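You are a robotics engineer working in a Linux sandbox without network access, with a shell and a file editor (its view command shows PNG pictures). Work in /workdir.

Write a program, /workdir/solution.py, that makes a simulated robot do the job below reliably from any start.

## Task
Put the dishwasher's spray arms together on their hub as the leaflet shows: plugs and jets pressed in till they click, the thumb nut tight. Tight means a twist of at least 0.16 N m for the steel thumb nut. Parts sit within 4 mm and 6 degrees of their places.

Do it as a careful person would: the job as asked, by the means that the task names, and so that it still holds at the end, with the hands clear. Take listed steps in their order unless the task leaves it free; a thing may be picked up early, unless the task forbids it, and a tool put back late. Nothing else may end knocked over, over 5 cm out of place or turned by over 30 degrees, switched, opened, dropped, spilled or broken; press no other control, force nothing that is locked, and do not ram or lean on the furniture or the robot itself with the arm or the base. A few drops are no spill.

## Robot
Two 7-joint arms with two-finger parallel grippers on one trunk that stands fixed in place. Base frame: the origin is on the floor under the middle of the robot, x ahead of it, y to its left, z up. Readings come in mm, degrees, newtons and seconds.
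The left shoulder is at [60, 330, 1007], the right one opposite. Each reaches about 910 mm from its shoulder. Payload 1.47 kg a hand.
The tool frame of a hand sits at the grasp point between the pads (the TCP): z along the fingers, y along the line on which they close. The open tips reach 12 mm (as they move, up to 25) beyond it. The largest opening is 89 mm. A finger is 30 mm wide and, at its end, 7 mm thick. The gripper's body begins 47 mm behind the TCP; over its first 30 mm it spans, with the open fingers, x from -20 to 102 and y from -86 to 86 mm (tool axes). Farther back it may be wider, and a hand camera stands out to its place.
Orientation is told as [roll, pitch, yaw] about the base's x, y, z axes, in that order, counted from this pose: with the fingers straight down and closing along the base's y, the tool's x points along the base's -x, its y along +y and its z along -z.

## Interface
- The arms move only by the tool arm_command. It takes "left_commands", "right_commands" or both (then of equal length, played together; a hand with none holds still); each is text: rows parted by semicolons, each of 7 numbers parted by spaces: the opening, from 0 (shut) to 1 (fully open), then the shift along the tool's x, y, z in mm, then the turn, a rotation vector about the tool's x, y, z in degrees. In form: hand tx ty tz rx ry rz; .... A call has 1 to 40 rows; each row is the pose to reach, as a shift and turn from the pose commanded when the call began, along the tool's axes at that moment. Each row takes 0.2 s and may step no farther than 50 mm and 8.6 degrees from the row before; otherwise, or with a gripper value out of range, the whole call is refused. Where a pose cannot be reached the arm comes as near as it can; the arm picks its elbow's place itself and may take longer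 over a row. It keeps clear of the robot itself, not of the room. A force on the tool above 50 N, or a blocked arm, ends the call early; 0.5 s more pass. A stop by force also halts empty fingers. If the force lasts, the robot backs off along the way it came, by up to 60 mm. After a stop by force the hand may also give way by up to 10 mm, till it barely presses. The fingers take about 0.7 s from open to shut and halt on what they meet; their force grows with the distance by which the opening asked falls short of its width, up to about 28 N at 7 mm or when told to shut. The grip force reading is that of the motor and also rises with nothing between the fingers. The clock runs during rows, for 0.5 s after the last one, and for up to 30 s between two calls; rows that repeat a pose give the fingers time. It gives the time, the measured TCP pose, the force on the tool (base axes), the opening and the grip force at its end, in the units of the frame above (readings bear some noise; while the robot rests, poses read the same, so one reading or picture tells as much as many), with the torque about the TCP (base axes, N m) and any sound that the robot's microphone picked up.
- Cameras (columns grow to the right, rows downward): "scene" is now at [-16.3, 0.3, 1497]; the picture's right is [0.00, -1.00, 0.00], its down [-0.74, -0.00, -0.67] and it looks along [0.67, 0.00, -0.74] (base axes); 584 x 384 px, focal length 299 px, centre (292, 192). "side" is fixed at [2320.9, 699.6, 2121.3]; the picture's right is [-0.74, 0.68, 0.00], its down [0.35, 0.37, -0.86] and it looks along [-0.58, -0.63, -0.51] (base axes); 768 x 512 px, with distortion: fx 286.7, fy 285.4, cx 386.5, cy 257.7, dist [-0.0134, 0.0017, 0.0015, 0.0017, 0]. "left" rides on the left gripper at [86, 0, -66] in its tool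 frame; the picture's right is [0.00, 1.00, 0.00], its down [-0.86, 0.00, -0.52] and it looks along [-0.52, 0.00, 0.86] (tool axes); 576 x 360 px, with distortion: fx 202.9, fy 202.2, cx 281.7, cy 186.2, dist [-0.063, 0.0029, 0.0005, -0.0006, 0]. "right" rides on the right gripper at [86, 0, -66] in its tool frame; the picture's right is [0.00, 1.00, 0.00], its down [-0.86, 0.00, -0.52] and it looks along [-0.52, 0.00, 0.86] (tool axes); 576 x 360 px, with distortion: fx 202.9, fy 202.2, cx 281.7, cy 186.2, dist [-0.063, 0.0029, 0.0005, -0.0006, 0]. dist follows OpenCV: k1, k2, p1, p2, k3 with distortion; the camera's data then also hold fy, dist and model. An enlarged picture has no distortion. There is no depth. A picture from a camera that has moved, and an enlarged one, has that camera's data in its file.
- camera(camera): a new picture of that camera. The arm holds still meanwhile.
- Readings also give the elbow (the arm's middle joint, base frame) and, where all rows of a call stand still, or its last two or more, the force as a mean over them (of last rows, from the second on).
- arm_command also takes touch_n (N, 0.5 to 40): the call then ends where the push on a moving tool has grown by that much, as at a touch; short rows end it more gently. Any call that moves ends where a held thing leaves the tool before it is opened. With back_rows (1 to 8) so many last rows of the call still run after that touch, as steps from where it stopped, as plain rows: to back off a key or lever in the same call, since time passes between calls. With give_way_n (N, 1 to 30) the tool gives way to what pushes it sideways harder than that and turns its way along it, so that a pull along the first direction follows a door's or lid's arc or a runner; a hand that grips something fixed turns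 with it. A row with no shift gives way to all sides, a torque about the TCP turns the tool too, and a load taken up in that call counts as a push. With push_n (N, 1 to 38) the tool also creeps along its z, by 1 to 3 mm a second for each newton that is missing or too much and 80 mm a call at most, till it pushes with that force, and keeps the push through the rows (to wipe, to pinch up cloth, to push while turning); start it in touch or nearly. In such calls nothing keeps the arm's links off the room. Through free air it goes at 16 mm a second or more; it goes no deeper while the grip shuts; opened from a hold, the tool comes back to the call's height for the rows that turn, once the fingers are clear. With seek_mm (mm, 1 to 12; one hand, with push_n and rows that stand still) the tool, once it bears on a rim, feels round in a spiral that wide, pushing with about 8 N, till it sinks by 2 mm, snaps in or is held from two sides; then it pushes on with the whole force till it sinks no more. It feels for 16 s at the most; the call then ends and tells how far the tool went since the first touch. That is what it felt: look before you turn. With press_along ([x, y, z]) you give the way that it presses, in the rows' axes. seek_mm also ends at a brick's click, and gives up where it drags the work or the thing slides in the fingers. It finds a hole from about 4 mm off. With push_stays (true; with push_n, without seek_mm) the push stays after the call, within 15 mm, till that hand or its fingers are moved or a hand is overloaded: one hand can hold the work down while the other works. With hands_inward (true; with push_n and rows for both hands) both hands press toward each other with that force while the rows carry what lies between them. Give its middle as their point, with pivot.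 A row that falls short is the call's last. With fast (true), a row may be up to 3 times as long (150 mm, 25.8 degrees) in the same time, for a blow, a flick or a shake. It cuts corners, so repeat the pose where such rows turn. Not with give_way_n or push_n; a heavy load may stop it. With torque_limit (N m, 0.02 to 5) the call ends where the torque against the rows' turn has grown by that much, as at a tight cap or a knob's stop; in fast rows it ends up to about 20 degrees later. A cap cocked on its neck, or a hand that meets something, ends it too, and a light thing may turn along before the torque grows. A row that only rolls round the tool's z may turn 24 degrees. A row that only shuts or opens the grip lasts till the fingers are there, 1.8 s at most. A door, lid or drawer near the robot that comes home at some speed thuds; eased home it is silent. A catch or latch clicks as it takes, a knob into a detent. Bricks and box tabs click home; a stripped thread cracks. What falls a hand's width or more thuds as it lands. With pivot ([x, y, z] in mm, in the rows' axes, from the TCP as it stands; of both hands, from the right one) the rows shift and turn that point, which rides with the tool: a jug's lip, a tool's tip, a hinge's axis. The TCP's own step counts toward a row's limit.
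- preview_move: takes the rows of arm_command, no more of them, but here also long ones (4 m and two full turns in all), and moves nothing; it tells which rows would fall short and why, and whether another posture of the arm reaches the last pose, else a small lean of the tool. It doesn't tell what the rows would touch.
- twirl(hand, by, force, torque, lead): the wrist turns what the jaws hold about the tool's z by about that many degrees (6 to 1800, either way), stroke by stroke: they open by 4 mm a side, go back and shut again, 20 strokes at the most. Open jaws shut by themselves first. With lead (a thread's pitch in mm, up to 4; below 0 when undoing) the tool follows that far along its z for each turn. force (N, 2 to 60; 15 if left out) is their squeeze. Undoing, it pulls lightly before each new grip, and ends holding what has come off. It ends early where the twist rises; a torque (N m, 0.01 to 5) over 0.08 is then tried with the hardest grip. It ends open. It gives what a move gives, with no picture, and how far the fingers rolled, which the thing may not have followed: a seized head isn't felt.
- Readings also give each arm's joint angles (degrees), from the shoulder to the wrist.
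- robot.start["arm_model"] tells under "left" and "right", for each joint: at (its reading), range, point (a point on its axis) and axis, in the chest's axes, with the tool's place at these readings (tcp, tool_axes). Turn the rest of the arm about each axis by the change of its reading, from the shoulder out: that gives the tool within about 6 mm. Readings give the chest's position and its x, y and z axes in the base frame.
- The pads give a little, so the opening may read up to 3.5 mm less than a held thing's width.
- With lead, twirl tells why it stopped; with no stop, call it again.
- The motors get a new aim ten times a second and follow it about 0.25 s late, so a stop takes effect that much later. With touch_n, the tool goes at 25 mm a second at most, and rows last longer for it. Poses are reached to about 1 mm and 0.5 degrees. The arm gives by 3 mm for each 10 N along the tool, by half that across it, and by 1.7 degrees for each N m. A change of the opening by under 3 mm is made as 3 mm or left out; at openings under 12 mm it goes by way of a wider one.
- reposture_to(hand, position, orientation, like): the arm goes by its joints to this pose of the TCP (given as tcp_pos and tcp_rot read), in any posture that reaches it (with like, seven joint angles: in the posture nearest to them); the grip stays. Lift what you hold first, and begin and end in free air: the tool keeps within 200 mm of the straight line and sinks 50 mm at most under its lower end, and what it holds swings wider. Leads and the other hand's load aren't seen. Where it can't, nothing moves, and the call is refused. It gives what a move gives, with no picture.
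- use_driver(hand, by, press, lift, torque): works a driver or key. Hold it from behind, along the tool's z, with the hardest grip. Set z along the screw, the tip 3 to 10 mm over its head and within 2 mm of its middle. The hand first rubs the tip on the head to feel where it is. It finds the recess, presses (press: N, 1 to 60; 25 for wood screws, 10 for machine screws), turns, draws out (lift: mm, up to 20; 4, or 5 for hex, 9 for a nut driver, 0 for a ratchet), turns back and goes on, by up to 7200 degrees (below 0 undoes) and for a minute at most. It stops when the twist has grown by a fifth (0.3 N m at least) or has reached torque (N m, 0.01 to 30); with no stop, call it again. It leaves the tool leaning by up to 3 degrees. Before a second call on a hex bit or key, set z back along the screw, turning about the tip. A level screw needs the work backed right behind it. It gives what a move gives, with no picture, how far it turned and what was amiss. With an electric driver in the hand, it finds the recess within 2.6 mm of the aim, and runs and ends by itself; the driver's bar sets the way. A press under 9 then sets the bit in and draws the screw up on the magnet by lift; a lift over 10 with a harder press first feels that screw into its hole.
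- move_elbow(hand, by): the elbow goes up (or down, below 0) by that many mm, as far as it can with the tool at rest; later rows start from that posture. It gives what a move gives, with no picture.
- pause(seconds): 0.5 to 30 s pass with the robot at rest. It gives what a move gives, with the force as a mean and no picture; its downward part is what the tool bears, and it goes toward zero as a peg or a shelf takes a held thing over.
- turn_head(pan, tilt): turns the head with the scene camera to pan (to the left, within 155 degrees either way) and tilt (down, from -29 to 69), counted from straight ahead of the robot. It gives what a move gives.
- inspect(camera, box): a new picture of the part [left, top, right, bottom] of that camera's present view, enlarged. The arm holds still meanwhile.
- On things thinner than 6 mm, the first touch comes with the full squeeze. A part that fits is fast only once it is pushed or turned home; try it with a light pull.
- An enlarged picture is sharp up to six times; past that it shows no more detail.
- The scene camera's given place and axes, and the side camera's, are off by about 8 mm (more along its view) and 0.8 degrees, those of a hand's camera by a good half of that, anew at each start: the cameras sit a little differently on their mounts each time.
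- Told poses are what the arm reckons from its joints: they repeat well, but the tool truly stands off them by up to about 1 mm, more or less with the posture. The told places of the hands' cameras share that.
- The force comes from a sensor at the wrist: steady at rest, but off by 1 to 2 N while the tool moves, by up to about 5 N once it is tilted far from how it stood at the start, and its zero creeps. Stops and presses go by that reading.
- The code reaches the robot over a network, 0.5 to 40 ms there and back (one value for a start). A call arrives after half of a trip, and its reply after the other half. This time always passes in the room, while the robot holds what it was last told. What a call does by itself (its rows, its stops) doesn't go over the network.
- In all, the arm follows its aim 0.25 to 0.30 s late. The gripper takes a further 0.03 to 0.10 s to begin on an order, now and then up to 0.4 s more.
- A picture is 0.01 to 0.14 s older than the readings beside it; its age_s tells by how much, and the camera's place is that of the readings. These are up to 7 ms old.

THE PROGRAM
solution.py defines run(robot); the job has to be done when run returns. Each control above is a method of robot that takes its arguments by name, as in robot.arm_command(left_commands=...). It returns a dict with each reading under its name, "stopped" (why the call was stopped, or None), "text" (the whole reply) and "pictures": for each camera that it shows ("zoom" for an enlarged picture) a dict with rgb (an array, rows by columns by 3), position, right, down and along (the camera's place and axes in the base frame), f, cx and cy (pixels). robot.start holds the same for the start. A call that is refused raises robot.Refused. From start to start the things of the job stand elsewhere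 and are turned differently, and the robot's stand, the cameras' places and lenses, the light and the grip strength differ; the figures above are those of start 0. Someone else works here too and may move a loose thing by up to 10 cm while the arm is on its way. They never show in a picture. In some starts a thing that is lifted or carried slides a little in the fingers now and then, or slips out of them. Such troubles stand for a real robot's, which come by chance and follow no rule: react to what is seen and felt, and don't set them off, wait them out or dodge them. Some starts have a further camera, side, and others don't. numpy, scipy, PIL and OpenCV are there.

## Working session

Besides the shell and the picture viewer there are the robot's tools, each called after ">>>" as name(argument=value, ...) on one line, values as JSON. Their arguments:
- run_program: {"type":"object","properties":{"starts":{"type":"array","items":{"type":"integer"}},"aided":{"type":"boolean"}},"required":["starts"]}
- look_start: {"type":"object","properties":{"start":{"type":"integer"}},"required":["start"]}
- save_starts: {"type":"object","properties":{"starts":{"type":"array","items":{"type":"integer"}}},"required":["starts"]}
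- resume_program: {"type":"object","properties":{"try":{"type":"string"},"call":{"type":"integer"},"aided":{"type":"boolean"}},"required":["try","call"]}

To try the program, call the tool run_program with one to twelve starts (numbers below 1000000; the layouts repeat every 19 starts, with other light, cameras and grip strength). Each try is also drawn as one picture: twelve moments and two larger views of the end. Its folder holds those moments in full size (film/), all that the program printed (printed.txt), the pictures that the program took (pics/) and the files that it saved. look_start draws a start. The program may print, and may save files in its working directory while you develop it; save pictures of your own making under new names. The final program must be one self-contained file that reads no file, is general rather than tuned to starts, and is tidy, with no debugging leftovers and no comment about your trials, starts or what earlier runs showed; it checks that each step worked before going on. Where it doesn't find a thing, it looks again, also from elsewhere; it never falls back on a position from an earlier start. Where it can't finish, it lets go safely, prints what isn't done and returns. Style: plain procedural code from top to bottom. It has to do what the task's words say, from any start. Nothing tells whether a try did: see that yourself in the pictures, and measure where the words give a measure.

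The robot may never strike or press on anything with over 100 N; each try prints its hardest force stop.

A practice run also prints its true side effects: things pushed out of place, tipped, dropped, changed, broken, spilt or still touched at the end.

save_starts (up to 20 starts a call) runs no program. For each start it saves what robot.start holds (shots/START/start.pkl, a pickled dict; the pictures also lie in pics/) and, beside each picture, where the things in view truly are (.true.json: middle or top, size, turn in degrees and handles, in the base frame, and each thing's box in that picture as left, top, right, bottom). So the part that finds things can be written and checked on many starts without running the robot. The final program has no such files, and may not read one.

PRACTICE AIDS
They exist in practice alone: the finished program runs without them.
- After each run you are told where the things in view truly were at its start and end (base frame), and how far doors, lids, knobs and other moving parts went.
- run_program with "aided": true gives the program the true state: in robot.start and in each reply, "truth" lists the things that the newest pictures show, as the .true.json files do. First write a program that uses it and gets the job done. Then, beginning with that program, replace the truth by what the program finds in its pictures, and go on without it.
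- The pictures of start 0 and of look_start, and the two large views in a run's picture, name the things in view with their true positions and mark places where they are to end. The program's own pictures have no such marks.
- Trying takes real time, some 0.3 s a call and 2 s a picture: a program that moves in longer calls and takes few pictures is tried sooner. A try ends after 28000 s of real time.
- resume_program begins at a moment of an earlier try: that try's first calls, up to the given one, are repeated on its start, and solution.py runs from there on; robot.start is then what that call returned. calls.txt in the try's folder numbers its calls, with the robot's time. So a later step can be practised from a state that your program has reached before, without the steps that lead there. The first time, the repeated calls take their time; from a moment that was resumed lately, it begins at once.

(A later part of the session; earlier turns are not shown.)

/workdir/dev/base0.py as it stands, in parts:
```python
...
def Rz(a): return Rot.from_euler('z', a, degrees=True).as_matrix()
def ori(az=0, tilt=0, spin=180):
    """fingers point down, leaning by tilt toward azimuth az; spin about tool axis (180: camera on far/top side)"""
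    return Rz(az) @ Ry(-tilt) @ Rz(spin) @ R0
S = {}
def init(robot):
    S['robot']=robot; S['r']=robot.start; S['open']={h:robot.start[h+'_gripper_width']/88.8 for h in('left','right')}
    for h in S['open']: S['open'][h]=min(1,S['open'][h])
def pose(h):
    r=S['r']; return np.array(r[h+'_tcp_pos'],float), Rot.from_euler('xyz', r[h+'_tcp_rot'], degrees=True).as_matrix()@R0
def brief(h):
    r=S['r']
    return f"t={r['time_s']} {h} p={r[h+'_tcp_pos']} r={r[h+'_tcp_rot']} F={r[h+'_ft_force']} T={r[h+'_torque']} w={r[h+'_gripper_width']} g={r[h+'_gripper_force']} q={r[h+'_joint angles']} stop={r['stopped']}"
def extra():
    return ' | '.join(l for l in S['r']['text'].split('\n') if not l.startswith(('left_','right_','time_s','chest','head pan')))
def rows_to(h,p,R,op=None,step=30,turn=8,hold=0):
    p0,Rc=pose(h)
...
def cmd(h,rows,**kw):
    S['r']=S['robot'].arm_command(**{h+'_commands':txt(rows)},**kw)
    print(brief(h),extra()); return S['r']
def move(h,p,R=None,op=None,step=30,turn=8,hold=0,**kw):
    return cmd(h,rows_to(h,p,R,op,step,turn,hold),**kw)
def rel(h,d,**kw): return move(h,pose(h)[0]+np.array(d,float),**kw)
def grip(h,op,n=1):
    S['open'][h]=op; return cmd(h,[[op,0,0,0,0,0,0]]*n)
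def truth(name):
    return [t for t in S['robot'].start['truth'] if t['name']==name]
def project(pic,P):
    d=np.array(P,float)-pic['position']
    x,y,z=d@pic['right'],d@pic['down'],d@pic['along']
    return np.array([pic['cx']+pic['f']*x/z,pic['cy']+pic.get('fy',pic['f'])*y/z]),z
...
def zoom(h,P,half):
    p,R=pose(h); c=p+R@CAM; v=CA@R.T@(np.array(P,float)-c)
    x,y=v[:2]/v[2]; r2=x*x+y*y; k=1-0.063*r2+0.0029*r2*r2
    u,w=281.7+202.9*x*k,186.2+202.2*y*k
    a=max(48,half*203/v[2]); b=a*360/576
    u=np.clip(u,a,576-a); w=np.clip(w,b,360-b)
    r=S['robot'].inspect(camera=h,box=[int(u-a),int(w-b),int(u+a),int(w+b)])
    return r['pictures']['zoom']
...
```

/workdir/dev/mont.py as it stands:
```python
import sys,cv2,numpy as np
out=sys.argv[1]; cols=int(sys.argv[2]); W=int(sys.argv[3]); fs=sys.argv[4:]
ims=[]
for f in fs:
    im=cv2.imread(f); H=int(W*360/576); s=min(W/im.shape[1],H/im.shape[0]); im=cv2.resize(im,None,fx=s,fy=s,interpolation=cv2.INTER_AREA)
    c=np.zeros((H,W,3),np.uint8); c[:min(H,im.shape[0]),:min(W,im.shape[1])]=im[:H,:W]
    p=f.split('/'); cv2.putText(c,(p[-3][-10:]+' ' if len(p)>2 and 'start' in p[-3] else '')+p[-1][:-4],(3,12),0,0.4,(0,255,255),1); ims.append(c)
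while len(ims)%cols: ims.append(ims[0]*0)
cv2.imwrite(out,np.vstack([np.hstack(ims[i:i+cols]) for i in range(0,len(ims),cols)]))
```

>>> run_program(starts=[0], aided=true)

```text
start 0: the program ran to its end; ended at 25 s after 19 calls; force stops 0; side effects: none; picture: runs/004_start0/film.png
truly, at the start (base frame, mm): spray arm hub middle [777.0, 122.0, 805.0], turned -91.0 degrees; bearing ring middle [600.0, -178.0, 750.0], turned -1.0 degrees; thick wash arm middle [592.0, 141.0, 763.0], turned -91.0 degrees; thin rinse arm middle [522.0, 143.0, 762.0], turned -91.0 degrees; end plug middle [662.0, -181.0, 761.0], turned -1.0 degrees; end plug middle [661.0, -250.0, 761.0], turned 179.0 degrees; blue rinse jet middle [725.0, -182.0, 758.0], turned -1.0 degrees; blue rinse jet middle [779.0, -254.0, 758.0], turned -1.0 degrees; yellow rinse jet middle [724.0, -252.0, 758.0], turned -1.0 degrees; yellow rinse jet middle [780.0, -184.0, 758.0], turned -1.0 degrees; steel thumb nut middle [599.0, -252.0, 753.0], turned -1.0 degrees; spray arm tray middle [558.0, 142.0, 747.0], turned -91.0 degrees; jet tray middle [695.0, -217.0, 747.0], turned -91.0 degrees
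truly, at the end (base frame, mm): spray arm hub middle [771.0, 181.0, 805.0], turned -96.0 degrees; bearing ring middle [600.0, -178.0, 750.0], turned -1.0 degrees; thick wash arm middle [592.0, 141.0, 763.0], turned -91.0 degrees; thin rinse arm middle [522.0, 143.0, 762.0], turned -91.0 degrees; end plug middle [662.0, -181.0, 761.0], turned -1.0 degrees; end plug middle [661.0, -250.0, 761.0], turned 179.0 degrees; blue rinse jet middle [725.0, -182.0, 758.0], turned -1.0 degrees; blue rinse jet middle [779.0, -254.0, 758.0], turned -1.0 degrees; yellow rinse jet middle [724.0, -252.0, 758.0], turned -1.0 degrees; yellow rinse jet middle [780.0, -184.0, 758.0], turned -1.0 degrees; steel thumb nut middle [599.0, -252.0, 753.0], turned -1.0 degrees; spray arm tray middle [558.0, 142.0, 747.0], turned -91.0 degrees; leaflet middle [1016.0, 144.0, 873.0], turned -82.0 degrees; jet tray middle [695.0, -217.0, 747.0], turned -91.0 degrees
.02, -0.01] w=52.8 g=0.1 q=[19.5, 43.0, -3.3, 91.3, 9.0, 10.8, -6.9] stop=None left joints allow a turn about the tool's z of: [210.0, -220.0]
t=12.8 left p=[771.7, 123.9, 843.3] r=[-0.2, 34.9, 164.0] F=[1.3, 1.5, 0.3] T=[-0.12, 0.02, 0.01] w=16.0 g=27.8 q=[20.4, 43.1, -4.4, 91.3, 8.8, 10.9, -5.9] stop=None left joints allow a turn about the tool's z of: [210.0, -220.0]
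t=13.8 left p=[771.7, 123.9, 843.2] r=[-0.2, 35.0, 164.0] F=[1.5, 1.8, 0.4] T=[-0.11, 0.01, 0.19] w=16.0 g=28.1 q=[20.4, 43.1, -4.5, 91.3, 8.7, 10.9, -5.9] stop=None
t=16.0 left p=[768.7, 123.7, 843.4] r=[-0.1, 33.9, 163.9] F=[5.3, -0.3, -14.2] T=[-0.01, -0.03, 0.01] w=15.7 g=27.3 q=[20.5, 42.6, -4.5, 91.3, 8.6, 12.4, -5.8] stop=None left joints allow a turn about the tool's z of: [210.0, -210.0]
t=17.0 left p=[768.7, 123.7, 843.4] r=[-0.1, 33.9, 163.9] F=[5.2, -0.3, -14.1] T=[-0.02, -0.03, 0.07] w=15.7 g=28.0 q=[20.5, 42.6, -4.5, 91.3, 8.6, 12.4, -5.8] stop=None
t=20.7 left p=[765.1, 183.9, 844.1] r=[0.5, 33.6, 163.4] F=[-1.1, 5.3, 0.5] T=[0.15, 0.01, 0.03] w=15.7 g=27.8 q=[10.0, 39.5, 2.3, 96.2, 10.2, 11.1, -14.9] stop=stopped in row 8 (left hand): the force on the tool changed by as much as was asked; the commanded pose now lies on the row's line, as far along as the tool got left joints allow a turn about the tool's z of: [210.0, -220.0] | stopped in row 8 (left hand): the force on the tool changed by as much as was asked; the commanded pose now lies on the row's line, as far along as the tool got
t=22.3 left p=[764.9, 183.8, 844.0] r=[0.3, 34.0, 163.4] F=[1.0, 1.1, 0.1] T=[0.12, -0.07, -0.13] w=15.7 g=27.6 q=[10.1, 39.4, 2.2, 96.7, 10.1, 10.2, -14.7] stop=stopped in row 6 (left hand): the force on the tool changed by as much as was asked; the commanded pose now lies on the row's line, as far along as the tool got left joints allow a turn about the tool's z of: [210.0, -220.0] | stopped in row 6 (left hand): the force on the tool changed by as much as was asked; the commanded pose now lies on the row's line, as far along as the tool got
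t=23.7 left p=[764.9, 183.8, 844.0] r=[0.3, 34.0, 163.4] F=[-0.2, -0.1, 0.3] T=[0.01, 0.0, 0.0] w=53.6 g=0.1 q=[10.1, 39.4, 2.2, 96.7, 10.1, 10.2, -14.7] stop=None left joints allow a turn about the tool's z of: [210.0, -220.0]
t=25.2 left p=[704.7, 201.7, 934.4] r=[0.1, 35.2, 163.8] F=[-0.2, 0.1, 0.4] T=[-0.02, 0.0, -0.02] w=53.6 g=0.1 q=[9.8, 19.6, 1.8, 112.5, 10.1, 13.1, -14.0] stop=None left joints allow a turn about the tool's z of: [210.0, -220.0]
```

```bash
cd /workdir; cut -c1-230 runs/004_start0/printed.txt | head -9; cat runs/004_start0/calls.txt | cut -c1-300; cd runs/004_start0/pics; python3 /workdir/dev/mont.py /tmp/m.png 2 500 $(ls *.png | grep -v ^000 | head -4)
```

```text
t=3.0 left p=[500.3, 140.2, 1000.0] r=[0.2, -0.2, 90.2] F=[-0.1, -0.1, -0.3] T=[0.0, -0.01, 0.02] w=88.8 g=0.0 q=[32.8, 0.9, -9.5, 110.4, 0.1, 68.9, -66.5] stop=None left joints allow a turn about the tool's z of: [100.0, -240.0]
t=6.0 left p=[559.8, 139.6, 1000.1] r=[0.2, 10.3, 179.9] F=[-0.1, -0.3, 0.0] T=[0.03, -0.01, 0.01] w=88.8 g=0.0 q=[32.2, 4.2, -10.3, 109.3, -3.5, 56.9, 23.6] stop=None left joints allow a turn about the tool's z of: [200.0, -150.0
t=8.0 left p=[716.1, 139.8, 923.9] r=[0.0, 34.7, 163.9] F=[-0.1, 0.0, -0.1] T=[-0.01, -0.01, -0.01] w=52.8 g=0.1 q=[22.6, 25.1, -6.5, 106.1, 7.8, 14.3, -5.6] stop=None left joints allow a turn about the tool's z of: [210.0, -220.0
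t=8.7 left p=[716.1, 138.8, 925.8] r=[-0.2, 35.3, 163.8] F=[-0.1, 0.2, 0.0] T=[-0.04, -0.01, -0.03] w=52.8 g=0.2 q=[22.9, 24.9, -6.8, 106.4, 7.6, 13.6, -5.3] stop=None left joints allow a turn about the tool's z of: [210.0, -220.0
t=10.7 left p=[771.9, 123.5, 843.4] r=[0.3, 35.0, 163.7] F=[-0.4, -0.2, 0.5] T=[0.01, -0.01, 0.0] w=52.8 g=0.0 q=[19.4, 43.0, -3.3, 91.2, 9.0, 10.9, -6.9] stop=None left joints allow a turn about the tool's z of: [210.0, -220.0]
t=11.5 left p=[771.3, 123.4, 843.0] r=[0.3, 35.0, 163.7] F=[-0.2, 0.0, 0.1] T=[-0.01, -0.02, -0.01] w=52.8 g=0.1 q=[19.5, 43.0, -3.3, 91.3, 9.0, 10.8, -6.9] stop=None left joints allow a turn about the tool's z of: [210.0, -220.0]
t=12.8 left p=[771.7, 123.9, 843.3] r=[-0.2, 34.9, 164.0] F=[1.3, 1.5, 0.3] T=[-0.12, 0.02, 0.01] w=16.0 g=27.8 q=[20.4, 43.1, -4.4, 91.3, 8.8, 10.9, -5.9] stop=None left joints allow a turn about the tool's z of: [210.0, -220.0]
t=13.8 left p=[771.7, 123.9, 843.2] r=[-0.2, 35.0, 164.0] F=[1.5, 1.8, 0.4] T=[-0.11, 0.01, 0.19] w=16.0 g=28.1 q=[20.4, 43.1, -4.5, 91.3, 8.7, 10.9, -5.9] stop=None
t=16.0 left p=[768.7, 123.7, 843.4] r=[-0.1, 33.9, 163.9] F=[5.3, -0.3, -14.2] T=[-0.01, -0.03, 0.01] w=15.7 g=27.3 q=[20.5, 42.6, -4.5, 91.3, 8.6, 12.4, -5.8] stop=None left joints allow a turn about the tool's z of: [210.0, -210
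1 3.0 s arm_command
2 6.0 s arm_command
3 8.0 s arm_command
4 8.7 s arm_command
5 8.7 s camera
6 8.7 s inspect
7 10.7 s arm_command
8 11.5 s arm_command
9 12.8 s arm_command
10 12.8 s camera
11 13.8 s pause
12 16.0 s arm_command
13 17.0 s pause
14 17.0 s inspect
15 20.7 s arm_command
16 22.3 s arm_command
17 23.7 s arm_command
18 25.2 s arm_command
19 25.2 s camera
```

View /tmp/m.png

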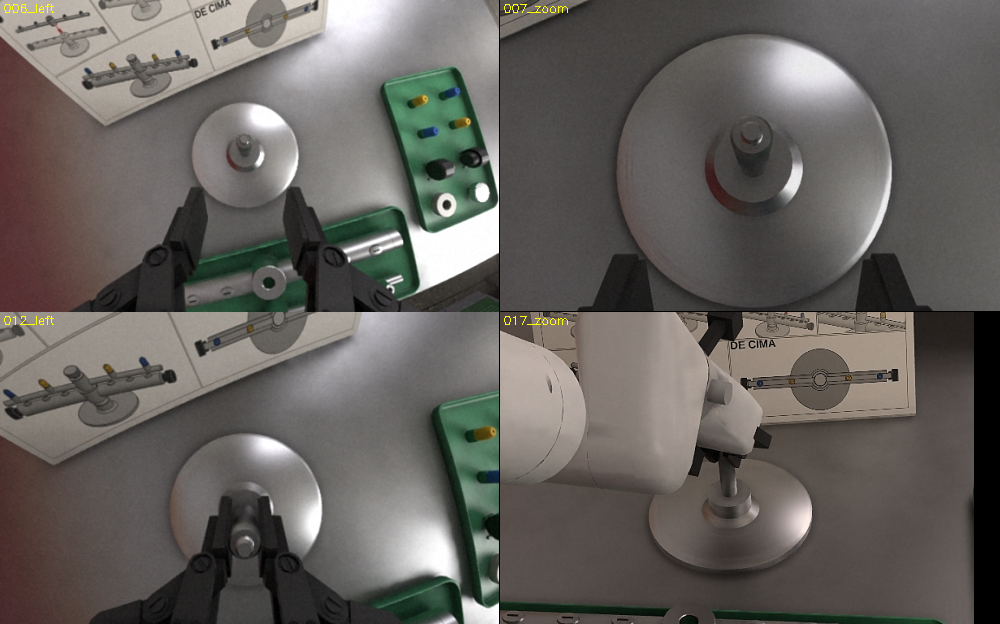

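```bash
cd /workdir; python3 - <<'EOF'
import re
s=open('dev/base0.py').read()
s=s.replace("""    return f"t={r['time_s']} {h} p={r[h+'_tcp_pos']} r={r[h+'_tcp_rot']} F={r[h+'_ft_force']} T={r[h+'_torque']} w={r[h+'_gripper_width']} g={r[h+'_gripper_force']} q={r[h+'_joint angles']} stop={r['stopped']}\"""",
"""    f=lambda v:' '.join(f'{x:g}' for x in v)
    return f"t={r['time_s']} {h[0]} p={f(r[h+'_tcp_pos'])} r={f(r[h+'_tcp_rot'])} F={f(r[h+'_ft_force'])} T={f(r[h+'_torque'])} w={r[h+'_gripper_width']} g={r[h+'_gripper_force']}\"""")
s=s.replace("""    return ' | '.join(l for l in S['r']['text'].split('\\n') if not l.startswith(('left_','right_','time_s','chest','head pan')))""",
"""    return ' | '.join(l[:110] for l in S['r']['text'].split('\\n') if not l.startswith(('left_','right_','time_s','chest','head pan','left joints allow','right joints allow')))""")
s+='''
def tru(*names):
    r=S['robot'].camera(camera='scene')
    for t in r['truth']:
        if not names or any(n in t['name'] for n in names): print('   ',t['name'],t['centre'],t['yaw'],t['tilt'],t['foot_top_z'])
    return r['truth']
def tipext(w):
    s=(35.47-(88.8-w)/2)/55; return 12+55*np.sqrt(1-s*s)-42.04
def corner(R,w):
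    """lowest finger corner relative to TCP"""
    sx=-15 if R[2,0]>0 else 15
    return R@np.array([sx,0,tipext(w)])
def scene_zoom(P,half=130):
    pic=S['robot'].start['pictures']['scene'] if 'scene' in S['robot'].start['pictures'] else S['robot'].camera(camera='scene')['pictures']['scene']
    (u,v),z=project(pic,P); a=max(49,half*pic['f']/z)
    S['robot'].inspect(camera='scene',box=[int(u-a),int(v-a*.66),int(u+a),int(v+a*.66)])
'''
open('dev/base0.py','w').write(s)
EOF
cat > dev/e3.py <<'EOF'
def run(robot):
    init(robot)
    hub=np.array(truth('spray arm hub')[0]['centre']); ring=np.array(truth('bearing ring')[0]['centre']); th=truth('thick wash arm')[0]
    L='left'
    move('right',[400,-450,1000],ori(0,0,-80))
    move(L,[500,140,1000],ori(0,0,90)); move(L,[560,100,950],ori(-30,10,180))
    R=ori(-43,30,180)
    P=np.array([ring[0],ring[1],745.5])-corner(R,40)-2*np.array([np.cos(np.radians(-43)),np.sin(np.radians(-43)),0])
    move(L,P+[0,0,60],R,op=0.62); move(L,P,R,step=15); move(L,P,R)
    robot.camera(camera=L)
    grip(L,0); p,Rm=pose(L); off=Rm.T@(np.array([ring[0],ring[1],744])-p)
    rel(L,[0,0,160]); robot.camera(camera=L)
    R=ori(-16,30,180)
    P=np.array([hub[0],hub[1],875])-R@off
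    move(L,P+[0,0,20],R); move(L,P,R); move(L,P,R)
    robot.camera(camera=L); zoom(L,[hub[0],hub[1],875],40)
    rel(L,[0,0,-40],step=5,touch_n=5)
    zoom(L,[hub[0],hub[1],865],40)
    tru('ring','hub')
EOF
cat dev/base0.py dev/e3.py > solution.py
```

```text
(no output)
```

>>> run_program(starts=[0], aided=true)

```text
start 0: the program ran to its end; ended at 23 s after 18 calls; force stops 0; side effects: sa ring is still touched; picture: runs/005_start0/film.png
truly, at the start (base frame, mm): spray arm hub middle [777.0, 122.0, 805.0], turned -91.0 degrees; bearing ring middle [600.0, -178.0, 750.0], turned -1.0 degrees; thick wash arm middle [592.0, 141.0, 763.0], turned -91.0 degrees; thin rinse arm middle [522.0, 143.0, 762.0], turned -91.0 degrees; end plug middle [662.0, -181.0, 761.0], turned -1.0 degrees; end plug middle [661.0, -250.0, 761.0], turned 179.0 degrees; blue rinse jet middle [725.0, -182.0, 758.0], turned -1.0 degrees; blue rinse jet middle [779.0, -254.0, 758.0], turned -1.0 degrees; yellow rinse jet middle [724.0, -252.0, 758.0], turned -1.0 degrees; yellow rinse jet middle [780.0, -184.0, 758.0], turned -1.0 degrees; steel thumb nut middle [599.0, -252.0, 753.0], turned -1.0 degrees; spray arm tray middle [558.0, 142.0, 747.0], turned -91.0 degrees; jet tray middle [695.0, -217.0, 747.0], turned -91.0 degrees
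truly, at the end (base frame, mm): spray arm hub middle [777.0, 122.0, 805.0], turned -91.0 degrees; bearing ring middle [777.0, 121.0, 841.0], turned 27.0 degrees; thick wash arm middle [592.0, 141.0, 763.0], turned -91.0 degrees; thin rinse arm middle [522.0, 143.0, 762.0], turned -91.0 degrees; end plug middle [662.0, -181.0, 761.0], turned -1.0 degrees; end plug middle [661.0, -250.0, 761.0], turned 179.0 degrees; blue rinse jet middle [725.0, -182.0, 758.0], turned -1.0 degrees; blue rinse jet middle [779.0, -254.0, 758.0], turned -1.0 degrees; yellow rinse jet middle [724.0, -252.0, 758.0], turned -1.0 degrees; yellow rinse jet middle [780.0, -184.0, 758.0], turned -1.0 degrees; steel thumb nut middle [599.0, -252.0, 753.0], turned -1.0 degrees; leaflet middle [1016.0, 144.0, 873.0], turned -82.0 degrees; spray arm tray middle [558.0, 142.0, 747.0], turned -91.0 degrees; jet tray middle [695.0, -217.0, 747.0], turned -91.0 degrees
t=2.6 r p=400 -449.7 1000.4 r=0.3 0.1 -80.1 F=0 -0.2 0 T=0.03 -0.02 0.01 w=88.8 g=0.1 
t=5.6 l p=500.1 140.1 999.9 r=-0.2 -0.2 89.8 F=-0.2 0.3 -0.1 T=-0.05 -0.04 0.01 w=88.8 g=0.0 
t=7.7 l p=560 100 950.1 r=0.4 9.8 150.1 F=-0.1 -0.2 0.2 T=0.01 -0.02 0.01 w=88.8 g=0.1 
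t=10.5 l p=600.7 -177.3 833.2 r=-0.3 29.9 136.9 F=0.1 0.1 0 T=-0.02 0 -0.03 w=54.7 g=0.2 
t=12.0 l p=599.3 -177.6 774.3 r=0.3 30.2 137.1 F=-0.3 0.2 0 T=-0.03 -0.03 0 w=54.7 g=0.0 
t=12.7 l p=599.4 -177.2 772.8 r=-0.2 29.8 136.9 F=-0.1 0 0.3 T=0 -0.01 0 w=54.7 g=0.0 
t=14.4 l p=598.9 -177.7 773.1 r=-0.2 29.8 136.8 F=-0.3 0 0.1 T=0.01 -0.03 0 w=38.7 g=27.7 
t=16.2 l p=598.5 -176.6 933.1 r=-0.2 29.7 136.8 F=-0.1 -0.1 -0.2 T=0.01 -0.01 0.01 w=38.7 g=27.7 
t=19.2 l p=774.3 122 923.3 r=0.3 30.2 164.4 F=-0.2 -0.4 0.4 T=0.04 0.01 0.02 w=38.7 g=28.4 
t=20.1 l p=776.1 122.2 904.1 r=0.2 30.1 164.3 F=-0.2 0.1 -0.2 T=-0.01 -0.01 -0.01 w=38.7 g=27.8 
t=20.8 l p=776.1 122.1 904 r=-0.4 30 163.5 F=-0.2 0.4 -0.3 T=-0.05 -0.03 -0.03 w=38.7 g=28.0 
t=23.0 l p=775.7 122.2 863.8 r=-0.4 30 163.6 F=-0.1 0.1 0.2 T=-0.01 0.02 -0.02 w=38.7 g=27.5 
    spray arm hub [777.0, 122.0, 805.0] -91.0 0 [740.0, 869.0]
    bearing ring [777.0, 121.0, 841.0] 27.0 1 [835.0, 847.0]
```

```bash
cd /workdir; cat > dev/e4.py <<'EOF'
def run(robot):
    init(robot); S['open']['left']=0
    hub=np.array([777,122,805.]); L='left'
    rel(L,[0,0,-35],step=10,touch_n=5)
    grip(L,0.62,2); tru('ring')
    rel(L,[0,0,120])
    # thick arm by its boss, leaning along the tube
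    R=ori(-91,25,180)
    P=np.array([592,141,762.])-corner(R,48)
    move(L,P+[0,0,120],R,op=0.72); move(L,P+[0,0,40],R); move(L,P,R,step=10,touch_n=8)
    robot.camera(camera=L)
    grip(L,0); p,Rm=pose(L); off=Rm.T@(np.array([592,141,744])-p)
    rel(L,[0,0,160],step=20); S['r']=robot.pause(seconds=0.5); print(brief(L)); robot.camera(camera=L)
    tru('thick')
    R=ori(-55,25,180)
    P=np.array([hub[0],hub[1],875])-R@off
    move(L,P+[0,0,20],R); move(L,P,R); move(L,P,R)
    tru('thick')
    robot.camera(camera=L); zoom(L,[hub[0],hub[1],875],40)
    rel(L,[0,0,-40],step=5,touch_n=5)
    tru('thick')
    rel(L,[0,0,-60],step=5,touch_n=5)
    tru('ring','hub','thick')
    scene_zoom(hub,200)
EOF
cat dev/base0.py dev/e4.py > solution.py
```

```text
(no output)
```

>>> resume_program(try="005_start0", call=18, aided=true)

```text
start 0: the program ran to its end; ended at 47 s after 24 calls; force stops 0; side effects: sa wash is still touched; picture: runs/006_start0/film.png
truly, at the start (base frame, mm): spray arm hub middle [777.0, 122.0, 805.0], turned -91.0 degrees; bearing ring middle [600.0, -178.0, 750.0], turned -1.0 degrees; thick wash arm middle [592.0, 141.0, 763.0], turned -91.0 degrees; thin rinse arm middle [522.0, 143.0, 762.0], turned -91.0 degrees; end plug middle [662.0, -181.0, 761.0], turned -1.0 degrees; end plug middle [661.0, -250.0, 761.0], turned 179.0 degrees; blue rinse jet middle [725.0, -182.0, 758.0], turned -1.0 degrees; blue rinse jet middle [779.0, -254.0, 758.0], turned -1.0 degrees; yellow rinse jet middle [724.0, -252.0, 758.0], turned -1.0 degrees; yellow rinse jet middle [780.0, -184.0, 758.0], turned -1.0 degrees; steel thumb nut middle [599.0, -252.0, 753.0], turned -1.0 degrees; spray arm tray middle [558.0, 142.0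, 747.0], turned -91.0 degrees; jet tray middle [695.0, -217.0, 747.0], turned -91.0 degrees
truly, at the end (base frame, mm): spray arm hub middle [777.0, 122.0, 805.0], turned -91.0 degrees; bearing ring middle [777.0, 121.0, 781.0], turned 30.0 degrees; thick wash arm middle [776.0, 122.0, 806.0], turned -55.0 degrees; thin rinse arm middle [522.0, 143.0, 762.0], turned -91.0 degrees; end plug middle [662.0, -181.0, 761.0], turned -1.0 degrees; end plug middle [661.0, -250.0, 761.0], turned 179.0 degrees; blue rinse jet middle [725.0, -182.0, 758.0], turned -1.0 degrees; blue rinse jet middle [779.0, -254.0, 758.0], turned -1.0 degrees; yellow rinse jet middle [724.0, -252.0, 758.0], turned -1.0 degrees; yellow rinse jet middle [780.0, -184.0, 758.0], turned -1.0 degrees; steel thumb nut middle [599.0, -252.0, 753.0], turned -1.0 degrees; leaflet middle [1016.0, 144.0, 873.0], turned -82.0 degrees; spray arm tray middle [558.0, 142.0, 747.0], turned -91.0 degrees; jet tray middle [695.0, -217.0, 747.0], turned -91.0 degrees; stepped price stand middle [920.0, 100.0, 445.0], turned -90.0 degrees
t=25.0 l p=775.9 122.2 829 r=-0.4 30 163.6 F=-0.1 0 0 T=0.01 0.01 -0.01 w=38.7 g=27.6 
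t=26.2 l p=775.9 122.1 829 r=-0.4 30 163.6 F=-0.2 0 0.3 T=0 -0.01 -0.01 w=54.7 g=0.1 
    bearing ring [777.0, 121.0, 781.0] 30.0 0 [775.0, 787.0]
t=27.7 l p=776.2 122 949.7 r=-0.4 30 163.6 F=-0.2 -0.5 0.9 T=0.07 0.03 0.03 w=54.7 g=0.2 
t=30.2 l p=591.7 137.1 909.7 r=-0.3 25.3 88.7 F=-0.1 -0.2 0.3 T=0.04 -0.01 0 w=64.0 g=0.0 
t=31.4 l p=591.1 137.6 828.8 r=0.3 24.8 89.1 F=-0.1 0.1 0.2 T=-0.01 -0.03 0.01 w=64.0 g=0.0 
t=33.5 l p=592.3 136.9 789 r=0.3 24.8 89.1 F=-0.1 -0.2 0.2 T=0.01 -0.01 0.01 w=64.0 g=0.2 
t=35.1 l p=591.9 137 788.7 r=0.2 24.8 89.1 F=-0.6 0.1 0.4 T=0.06 0.06 0.03 w=48.0 g=28.6 
t=37.4 l p=592 137.9 948.2 r=0.3 24.8 89.1 F=0 -0.2 -3.4 T=0.01 -0.01 -0.01 w=48.0 g=27.8 
t=38.4 l p=592 137.5 948.2 r=0.3 24.8 89.1 F=-0.1 0 -3.4 T=-0.01 -0.02 0.01 w=48.0 g=27.8
    thick wash arm [592.0, 142.0, 923.0] -91.0 0 [904.0, 942.0]
t=40.5 l p=778.8 118.9 940.9 r=-0.1 25.4 125.3 F=0 -0.1 -2.6 T=0.05 0.04 0.01 w=48.0 g=28.1 
t=41.3 l p=779.7 119.3 923.1 r=-0.2 25 124.7 F=0.1 -0.1 -1.7 T=0.04 0.03 -0.01 w=48.0 g=28.0 
t=42.0 l p=778.3 118.6 916.6 r=0 24.8 125.3 F=-0.2 0.2 -3.2 T=-0.05 -0.02 -0.02 w=48.0 g=28.0 
    thick wash arm [775.0, 122.0, 891.0] -55.0 0 [872.0, 910.0]
t=44.2 l p=779.3 118.5 876.6 r=-0.1 24.9 125.2 F=2.8 -0.4 -2.2 T=0.01 -0.03 0 w=48.0 g=27.8 
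    thick wash arm [776.0, 122.0, 851.0] -55.0 0 [831.0, 870.0]
t=47.0 l p=779 118.7 831.6 r=0 24.8 125.2 F=4.1 -0.4 -2.1 T=0 -0.04 -0.01 w=48.0 g=28.7 stopped in row 11 (left hand): the force on the tool changed by as much as was asked; the commanded pose now l
    spray arm hub [777.0, 122.0, 805.0] -91.0 0 [740.0, 869.0]
    bearing ring [777.0, 121.0, 781.0] 30.0 0 [775.0, 787.0]
    thick wash arm [776.0, 122.0, 806.0] -55.0 0 [787.0, 825.0]
```

```bash
cd /workdir; cat >> dev/base0.py <<'EOF'
def u(a): return np.array([np.cos(np.radians(a)),np.sin(np.radians(a)),0.])
def frame(zdir,ydir):
    y=np.array(ydir,float); y/=np.linalg.norm(y); z=np.array(zdir,float); z=z-y*(z@y); z/=np.linalg.norm(z)
    return np.column_stack([np.cross(y,z),y,z])
def path(h,poses,**kw):
    p0,Rc=pose(h)
    return cmd(h,[[S['open'][h],*(Rc.T@(p-p0)),*Rot.from_matrix(Rc.T@R).as_rotvec(degrees=True)] for p,R in poses],**kw)
def wait(h):
    S['r']=S['robot'].pause(seconds=0.5); print(brief(h),extra())
EOF
cat > dev/e5.py <<'EOF'
def run(robot):
    init(robot); S['open']['left']=0
    hub=np.array([777,122,805.]); L='left'; Rr='right'
    p,R=pose(L)
    c=np.array([777,122,p[2]])
    path(L,[(c+Rz(-a)@(p-c),Rz(-a)@R) for a in (2,4,6,8,10,10,10)])
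    tru('hub','thick')
    grip(L,0.72,2); rel(L,[0,0,100]); tru('thick')
    # take the tube near the left end and swing it to -91
    a0=115; R=ori(a0-180,0,180)
    P=hub+u(a0)*150; P[2]=806+10
    move(L,P+[0,0,100],R,op=0.55); move(L,P,R,step=15,touch_n=8)
    c=np.array([777,122,P[2]])
    path(L,[(c+Rz(-a)@(P-c),Rz(-a)@R) for a in np.arange(2,27,2)])
    tru('hub','thick')
    robot.camera(camera=L)
    # right plug
    move(Rr,[500,-300,950],ori(0,0,180))
    R=frame([0,np.sin(np.radians(15)),-np.cos(np.radians(15))],[-1,0,0])
    head=np.array([661,-256,761.])
    P=head+[0,0,-12]-corner(R,34)
    move(Rr,P+[0,0,80],R,op=0.6); move(Rr,P,R,step=15,touch_n=8,hold=1)
    robot.camera(camera=Rr)
    grip(Rr,0); print('off',pose(Rr)[1].T@(head-pose(Rr)[0]))
    rel(Rr,[0,0,100]); robot.camera(camera=Rr); tru('plug')
    zoom(Rr,pose(Rr)[0],40)
EOF
cat dev/base0.py dev/e5.py > solution.py
```

```text
(no output)
```

>>> resume_program(try="006_start0", call=42, aided=true)

```text
start 0: the program ran to its end; ended at 75 s after 19 calls; force stops 0; side effects: sa plug1 is still touched; picture: runs/007_start0/film.png
truly, at the start (base frame, mm): spray arm hub middle [777.0, 122.0, 805.0], turned -91.0 degrees; bearing ring middle [600.0, -178.0, 750.0], turned -1.0 degrees; thick wash arm middle [592.0, 141.0, 763.0], turned -91.0 degrees; thin rinse arm middle [522.0, 143.0, 762.0], turned -91.0 degrees; end plug middle [662.0, -181.0, 761.0], turned -1.0 degrees; end plug middle [661.0, -250.0, 761.0], turned 179.0 degrees; blue rinse jet middle [725.0, -182.0, 758.0], turned -1.0 degrees; blue rinse jet middle [779.0, -254.0, 758.0], turned -1.0 degrees; yellow rinse jet middle [724.0, -252.0, 758.0], turned -1.0 degrees; yellow rinse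 jet middle [780.0, -184.0, 758.0], turned -1.0 degrees; steel thumb nut middle [599.0, -252.0, 753.0], turned -1.0 degrees; spray arm tray middle [558.0, 142.0, 747.0], turned -91.0 degrees; jet tray middle [695.0, -217.0, 747.0], turned -91.0 degrees
truly, at the end (base frame, mm): spray arm hub middle [777.0, 122.0, 805.0], turned -91.0 degrees; thick wash arm middle [777.0, 122.0, 806.0], turned -88.0 degrees; thin rinse arm middle [522.0, 143.0, 762.0], turned -91.0 degrees; end plug middle [662.0, -181.0, 761.0], turned -1.0 degrees; end plug middle [660.0, -251.0, 861.0], turned 179.0 degrees; blue rinse jet middle [725.0, -182.0, 758.0], turned -1.0 degrees; blue rinse jet middle [779.0, -254.0, 758.0], turned -1.0 degrees; yellow rinse jet middle [724.0, -252.0, 758.0], turned -1.0 degrees; yellow rinse jet middle [780.0, -184.0, 758.0], turned -1.0 degrees; steel thumb nut middle [599.0, -252.0, 753.0], turned -1.0 degrees; jet tray middle [695.0, -217.0, 747.0], turned -91.0 degrees; leaflet middle [1016.0, 144.0, 873.0], turned -82.0 degrees; spray arm tray middle [558.0, 142.0, 747.0], turned -91.0 degrees
t=49.0 l p=778.4 118.3 831.5 r=0.1 25 115.1 F=3.3 -0.5 -1.9 T=0 -0.06 0 w=48.0 g=27.8 
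    spray arm hub [777.0, 122.0, 805.0] -91.0 0 [740.0, 869.0]
    thick wash arm [776.0, 122.0, 806.0] -65.0 0 [787.0, 825.0]
t=51.0 l p=778.4 118.2 831.5 r=0.1 25 115 F=-0.1 0.1 0 T=-0.01 -0.01 0 w=63.7 g=0.0 
t=52.4 l p=778.2 118.3 931 r=0.1 24.9 115 F=0.1 0.1 0.3 T=0 0.03 -0.02 w=63.7 g=0.1 
    thick wash arm [776.0, 122.0, 806.0] -65.0 0 [787.0, 825.0]
t=54.1 l p=712.6 257.2 916.9 r=0.3 -0.1 115.2 F=-0.2 -0.6 -0.2 T=0.06 -0.04 0.01 w=48.8 g=0.0 
t=58.7 l p=713.7 257.7 815.1 r=-0.1 0.1 115.2 F=0.1 -0.2 0.1 T=0.02 0 0.01 w=48.3 g=0.1 
t=61.9 l p=780.2 271.9 817.4 r=-0.1 0.1 88.7 F=0.3 0.6 0.1 T=-0.09 0.04 0.01 w=48.8 g=0.1 
    spray arm hub [777.0, 122.0, 805.0] -91.0 0 [740.0, 869.0]
    thick wash arm [777.0, 122.0, 806.0] -88.0 0 [787.0, 825.0]
t=65.6 r p=500 -299.8 950.2 r=0 0.2 -180 F=-0.3 -0.1 -0.1 T=0.03 -0.05 0.01 w=88.8 g=0.0 
t=68.8 r p=660.7 -247.1 856.6 r=0.1 -15.2 90 F=-0.2 -0.2 -0.2 T=0.07 -0.02 -0.02 w=52.8 g=0.1 
t=72.8 r p=661.3 -248.9 776.1 r=0.1 -15.1 90 F=-0.3 0 -0.1 T=0.03 -0.03 -0.03 w=52.8 g=0.1 
t=74.0 r p=661.4 -248.6 776.4 r=0.1 -14.7 90 F=-0.7 -0.2 2.1 T=0.07 0.01 -0.02 w=33.6 g=28.0 
off [11.06565372  0.37727851 13.01879291]
t=75.3 r p=660.7 -248.5 876.5 r=0.1 -14.7 90 F=-0.3 0 -0.2 T=0.03 -0.02 -0.02 w=33.6 g=28.6 
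    end plug [662.0, -181.0, 761.0] -1.0 90 [742.0, 780.0]
    end plug [660.0, -251.0, 861.0] 179.0 90 [842.0, 880.0]
```

```bash
cd /workdir; cat > dev/e6.py <<'EOF'
def run(robot):
    init(robot); S['open']['right']=0
    hub=np.array([777,122,806.]); L='left'; Rr='right'
    grip(L,0); T=tru('thick')
    a=[t for t in T if 'thick' in t['name']][0]['yaw']
    p,R=pose(Rr)
    tip=np.array([660,-251+14.5,861.]); off=R.T@(tip-p)
    ax=u(a+180)
    Rn=Rot.from_rotvec(-ax*25,degrees=True).as_matrix()@Rz(a+180-89)@R
    end=hub-ax*189
    P=end-ax*8-Rn@off
    move(Rr,P-ax*30+[0,0,30],Rn); move(Rr,P,Rn,step=10,hold=2); 
    tru('plug')
    robot.camera(camera=Rr); zoom(Rr,end,50); scene_zoom(end,100)
    rel(Rr,ax*25,step=2,touch_n=3); tru('plug')
    for i in range(10):
        r=rel(Rr,ax*1.5,hold=2); print('      ',brief(L))
        if 'click' in r['text']: break
    tru('plug','hub','thick')
    zoom(Rr,end,50); scene_zoom(end,100)
EOF
cat dev/base0.py dev/e6.py > solution.py
```

```text
(no output)
```

>>> resume_program(try="007_start0", call=61, aided=true)

```text
start 0: the program ran to its end; ended at 93 s after 25 calls; force stops 0; side effects: sa wash is still touched; sa plug1 is still touched; picture: runs/008_start0/film.png
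truly, at the start (base frame, mm): spray arm hub middle [777.0, 122.0, 805.0], turned -91.0 degrees; bearing ring middle [600.0, -178.0, 750.0], turned -1.0 degrees; thick wash arm middle [592.0, 141.0, 763.0], turned -91.0 degrees; thin rinse arm middle [522.0, 143.0, 762.0], turned -91.0 degrees; end plug middle [662.0, -181.0, 761.0], turned -1.0 degrees; end plug middle [661.0, -250.0, 761.0], turned 179.0 degrees; blue rinse jet middle [725.0, -182.0, 758.0], turned -1.0 degrees; blue rinse jet middle [779.0, -254.0, 758.0], turned -1.0 degrees; yellow rinse jet middle [724.0, -252.0, 758.0], turned -1.0 degrees; yellow rinse jet middle [780.0, -184.0, 758.0], turned -1.0 degrees; steel thumb nut middle [599.0, -252.0, 753.0], turned -1.0 degrees; spray arm tray middle [558.0, 142.0, 747.0], turned -91.0 degrees; jet tray middle [695.0, -217.0, 747.0], turned -91.0 degrees
truly, at the end (base frame, mm): spray arm hub middle [777.0, 122.0, 805.0], turned -91.0 degrees; bearing ring middle [777.0, 121.0, 781.0], turned 13.0 degrees; thick wash arm middle [777.0, 122.0, 806.0], turned -91.0 degrees; thin rinse arm middle [522.0, 143.0, 762.0], turned -91.0 degrees; end plug middle [662.0, -181.0, 761.0], turned -1.0 degrees; end plug middle [780.0, -105.0, 811.0], turned -9.0 degrees; blue rinse jet middle [725.0, -182.0, 758.0], turned -1.0 degrees; yellow rinse jet middle [780.0, -184.0, 758.0], turned -1.0 degrees; jet tray middle [695.0, -217.0, 747.0], turned -91.0 degrees; leaflet middle [1016.0, 144.0, 873.0], turned -82.0 degrees; spray arm tray middle [558.0, 142.0, 747.0], turned -91.0 degrees
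p=772.4 -103.2 825.2 r=-25.9 -11.7 95.6 F=0 -1.7 0.2 T=0.04 -0.02 0.06 w=33.6 g=27.8 stopped in row 4 (right hand): the force on the tool changed by as much as was asked; the commanded pose now l
    end plug [662.0, -181.0, 761.0] -1.0 90 [742.0, 780.0]
    end plug [778.0, -105.0, 811.0] -5.0 89 [789.0, 833.0]
t=82.8 r p=772.8 -103 824.8 r=-25.8 -11.5 95.7 F=-0.7 -3.2 0.9 T=0.01 0.01 0.1 w=33.6 g=28.3 
       t=82.8 l p=779.9 272.2 820.2 r=-0.2 -0.7 88.8 F=0.3 -0.4 0.5 T=-0.03 0.04 0.08 w=31.7 g=27.9
t=83.9 r p=773 -102.8 824.9 r=-25.7 -11.4 95.6 F=-1.2 -4.9 0.8 T=-0.04 0.01 0.13 w=33.6 g=27.3 
       t=83.9 l p=779.8 272.2 820.1 r=-0.2 -0.6 88.8 F=0.1 0 0.3 T=-0.03 0.07 0.11 w=31.7 g=27.9
t=85.1 r p=772.6 -102.7 825 r=-25.8 -11.3 95.6 F=-0.7 -5.9 0.8 T=-0.06 -0.01 0.12 w=33.6 g=28.2 
       t=85.1 l p=780 272.3 820.1 r=-0.2 -0.6 88.7 F=0.6 0.3 0.2 T=-0.06 0.03 0.04 w=31.7 g=27.7
t=86.2 r p=773 -102.7 824.9 r=-25.7 -11.2 95.6 F=-1.5 -6.8 1.1 T=-0.08 0.01 0.15 w=33.6 g=28.7 
       t=86.2 l p=779.8 272.3 820.2 r=-0.2 -0.7 88.8 F=-0.1 0.3 0.3 T=-0.02 0.06 0.1 w=31.7 g=28.2
t=87.4 r p=772.8 -102.8 824.9 r=-25.7 -11 95.4 F=-1.2 -8.6 1.2 T=-0.16 0.02 0.16 w=33.6 g=28.1 
       t=87.4 l p=779.9 272.3 820.2 r=-0.2 -0.7 88.8 F=0.2 0.4 0.3 T=-0.01 0.02 0.09 w=31.7 g=28.3
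t=88.5 r p=773 -102.7 824.9 r=-25.7 -10.9 95.4 F=-1.8 -10.3 1.5 T=-0.19 0 0.18 w=33.6 g=27.8 
       t=88.5 l p=779.8 272.3 820.3 r=-0.2 -0.7 88.8 F=0.1 0.5 0.5 T=0.01 0.08 0.13 w=31.7 g=27.7
t=89.7 r p=773.1 -102.6 824.9 r=-25.6 -10.8 95.3 F=-1.9 -11.3 1.6 T=-0.21 0.02 0.21 w=33.6 g=27.4 
       t=89.7 l p=780 272.2 820.2 r=-0.2 -0.7 88.8 F=-0.5 0.5 0.7 T=0.02 0.06 0.11 w=31.7 g=28.1
t=90.8 r p=773.3 -102.5 824.8 r=-25.6 -10.7 95.3 F=-2.4 -13.2 1.8 T=-0.24 0.1 0.24 w=33.6 g=27.9 
       t=90.8 l p=779.9 272.2 820.3 r=-0.2 -0.7 88.9 F=-0.8 0.9 0.7 T=0.01 0.01 0.1 w=31.7 g=27.7
t=92.0 r p=773.5 -102.3 824.8 r=-25.6 -10.6 95.3 F=-2.9 -14.3 2 T=-0.26 0.1 0.26 w=33.6 g=28.1 
       t=92.0 l p=779.8 272.2 820.3 r=-0.1 -0.8 89 F=-1.2 0.9 0.9 T=0.04 0.03 0.14 w=31.7 g=27.7
t=93.1 r p=773.8 -102.2 824.8 r=-25.5 -10.6 95.2 F=-3.4 -15.3 2.1 T=-0.29 0.09 0.28 w=33.6 g=27.4 
       t=93.1 l p=779.6 272.2 820.4 r=-0.1 -0.8 89 F=-1.4 1.2 1 T=0.01 0.1 0.18 w=31.7 g=27.5
    spray arm hub [777.0, 122.0, 805.0] -91.0 0 [740.0, 869.0]
    thick wash arm [777.0, 122.0, 806.0] -91.0 1 [783.0, 829.0]
    end plug [662.0, -181.0, 761.0] -1.0 90 [742.0, 780.0]
    end plug [780.0, -105.0, 811.0] -9.0 88 [789.0, 833.0]
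```

```bash
cd /workdir; cut -c1-200 runs/008_start0/printed.txt | head -9; cd runs/008_start0/pics; python3 /workdir/dev/mont.py /tmp/m.png 2 500 $(ls *_zoom.png | tail -4)
```

```text
t=76.6 l p=779.8 272.6 817.2 r=0 0 88.8 F=0.3 0.1 0.1 T=-0.02 0 0.05 w=31.7 g=27.8 
    thick wash arm [777.0, 122.0, 806.0] -91.0 0 [787.0, 825.0]
t=78.3 r p=767.3 -116.9 851.1 r=-25.6 -13.2 96.2 F=-0.1 -0.1 0.1 T=0.04 0 0.03 w=33.6 g=27.6 
t=80.3 r p=772 -102.9 825.3 r=-25.9 -11.8 95.8 F=-0.4 -14.4 5.6 T=-0.11 0.04 0.24 w=33.6 g=27.9 
    end plug [662.0, -181.0, 761.0] -1.0 90 [742.0, 780.0]
    end plug [778.0, -105.0, 811.0] -5.0 89 [789.0, 833.0]
t=81.6 r p=772.4 -103.2 825.2 r=-25.9 -11.7 95.6 F=0 -1.7 0.2 T=0.04 -0.02 0.06 w=33.6 g=27.8 stopped in row 4 (right hand): the force on the tool changed by as much as was asked; the commanded pose n
    end plug [662.0, -181.0, 761.0] -1.0 90 [742.0, 780.0]
    end plug [778.0, -105.0, 811.0] -5.0 89 [789.0, 833.0]
```

View /tmp/m.png

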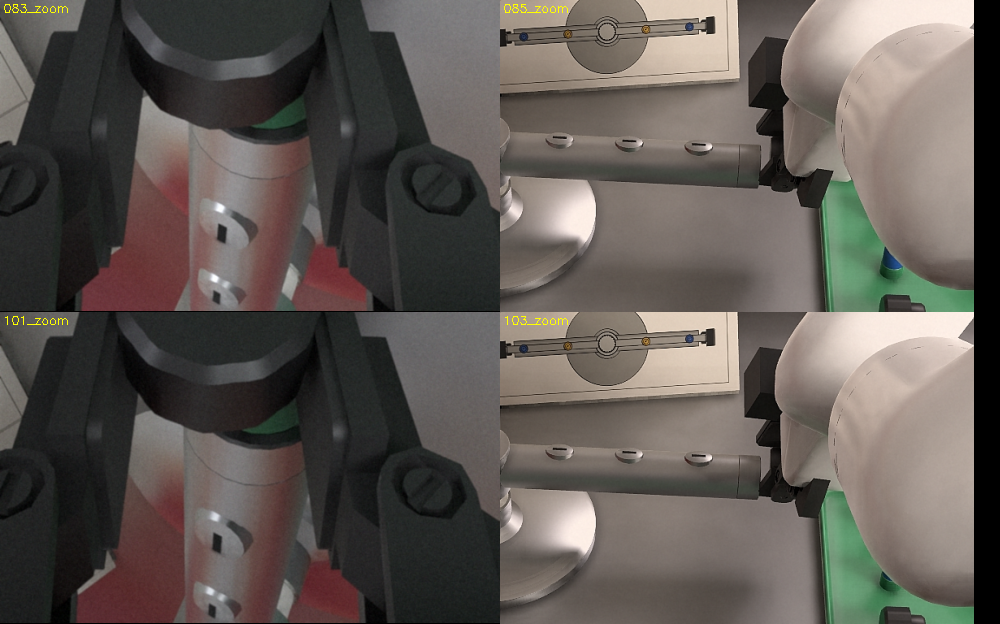

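```bash
cd /workdir; cat > dev/e7.py <<'EOF'
def run(robot):
    init(robot)
    hub=np.array([777,122,806.]); L='left'; Rr='right'
    grip(L,0); T=tru('thick'); grip(L,0.5)
    a=[t for t in T if 'thick' in t['name']][0]['yaw']
    move(Rr,[500,-300,950],ori(0,0,180))
    R=frame([0,0,-1],[-1,0,0]); print(R)
    P=np.array([661,-263,761+14.])
    move(Rr,P+[0,0,80],R,op=0.6); move(Rr,P,R,step=15,hold=1)
    grip(Rr,0); p,R=pose(Rr)
    tip=np.array([661,-250+14.5,761.]); off=R.T@(tip-p)
    rel(Rr,[0,0,100]); robot.camera(camera=Rr); tru('plug')
    ax=u(a+180)
    Rn=Rot.from_rotvec(-ax*22,degrees=True).as_matrix()@Rz(a+180-89)@R
    end=hub-ax*189
    P=end-ax*8-Rn@off
    move(Rr,P-ax*30+[0,0,30],Rn); move(Rr,P,Rn,step=10,hold=2); 
    tru('plug')
    robot.camera(camera=Rr); zoom(Rr,end,50); scene_zoom(end,100)
    rel(Rr,ax*25,step=2,touch_n=3); tru('plug')
    for i in range(14):
        r=rel(Rr,ax*2.5,hold=2)
        if 'click' in r['text']: break
    tru('plug','hub','thick')
    zoom(Rr,end,50); scene_zoom(end,100)
EOF
cat dev/base0.py dev/e7.py > solution.py
```

```text
(no output)
```

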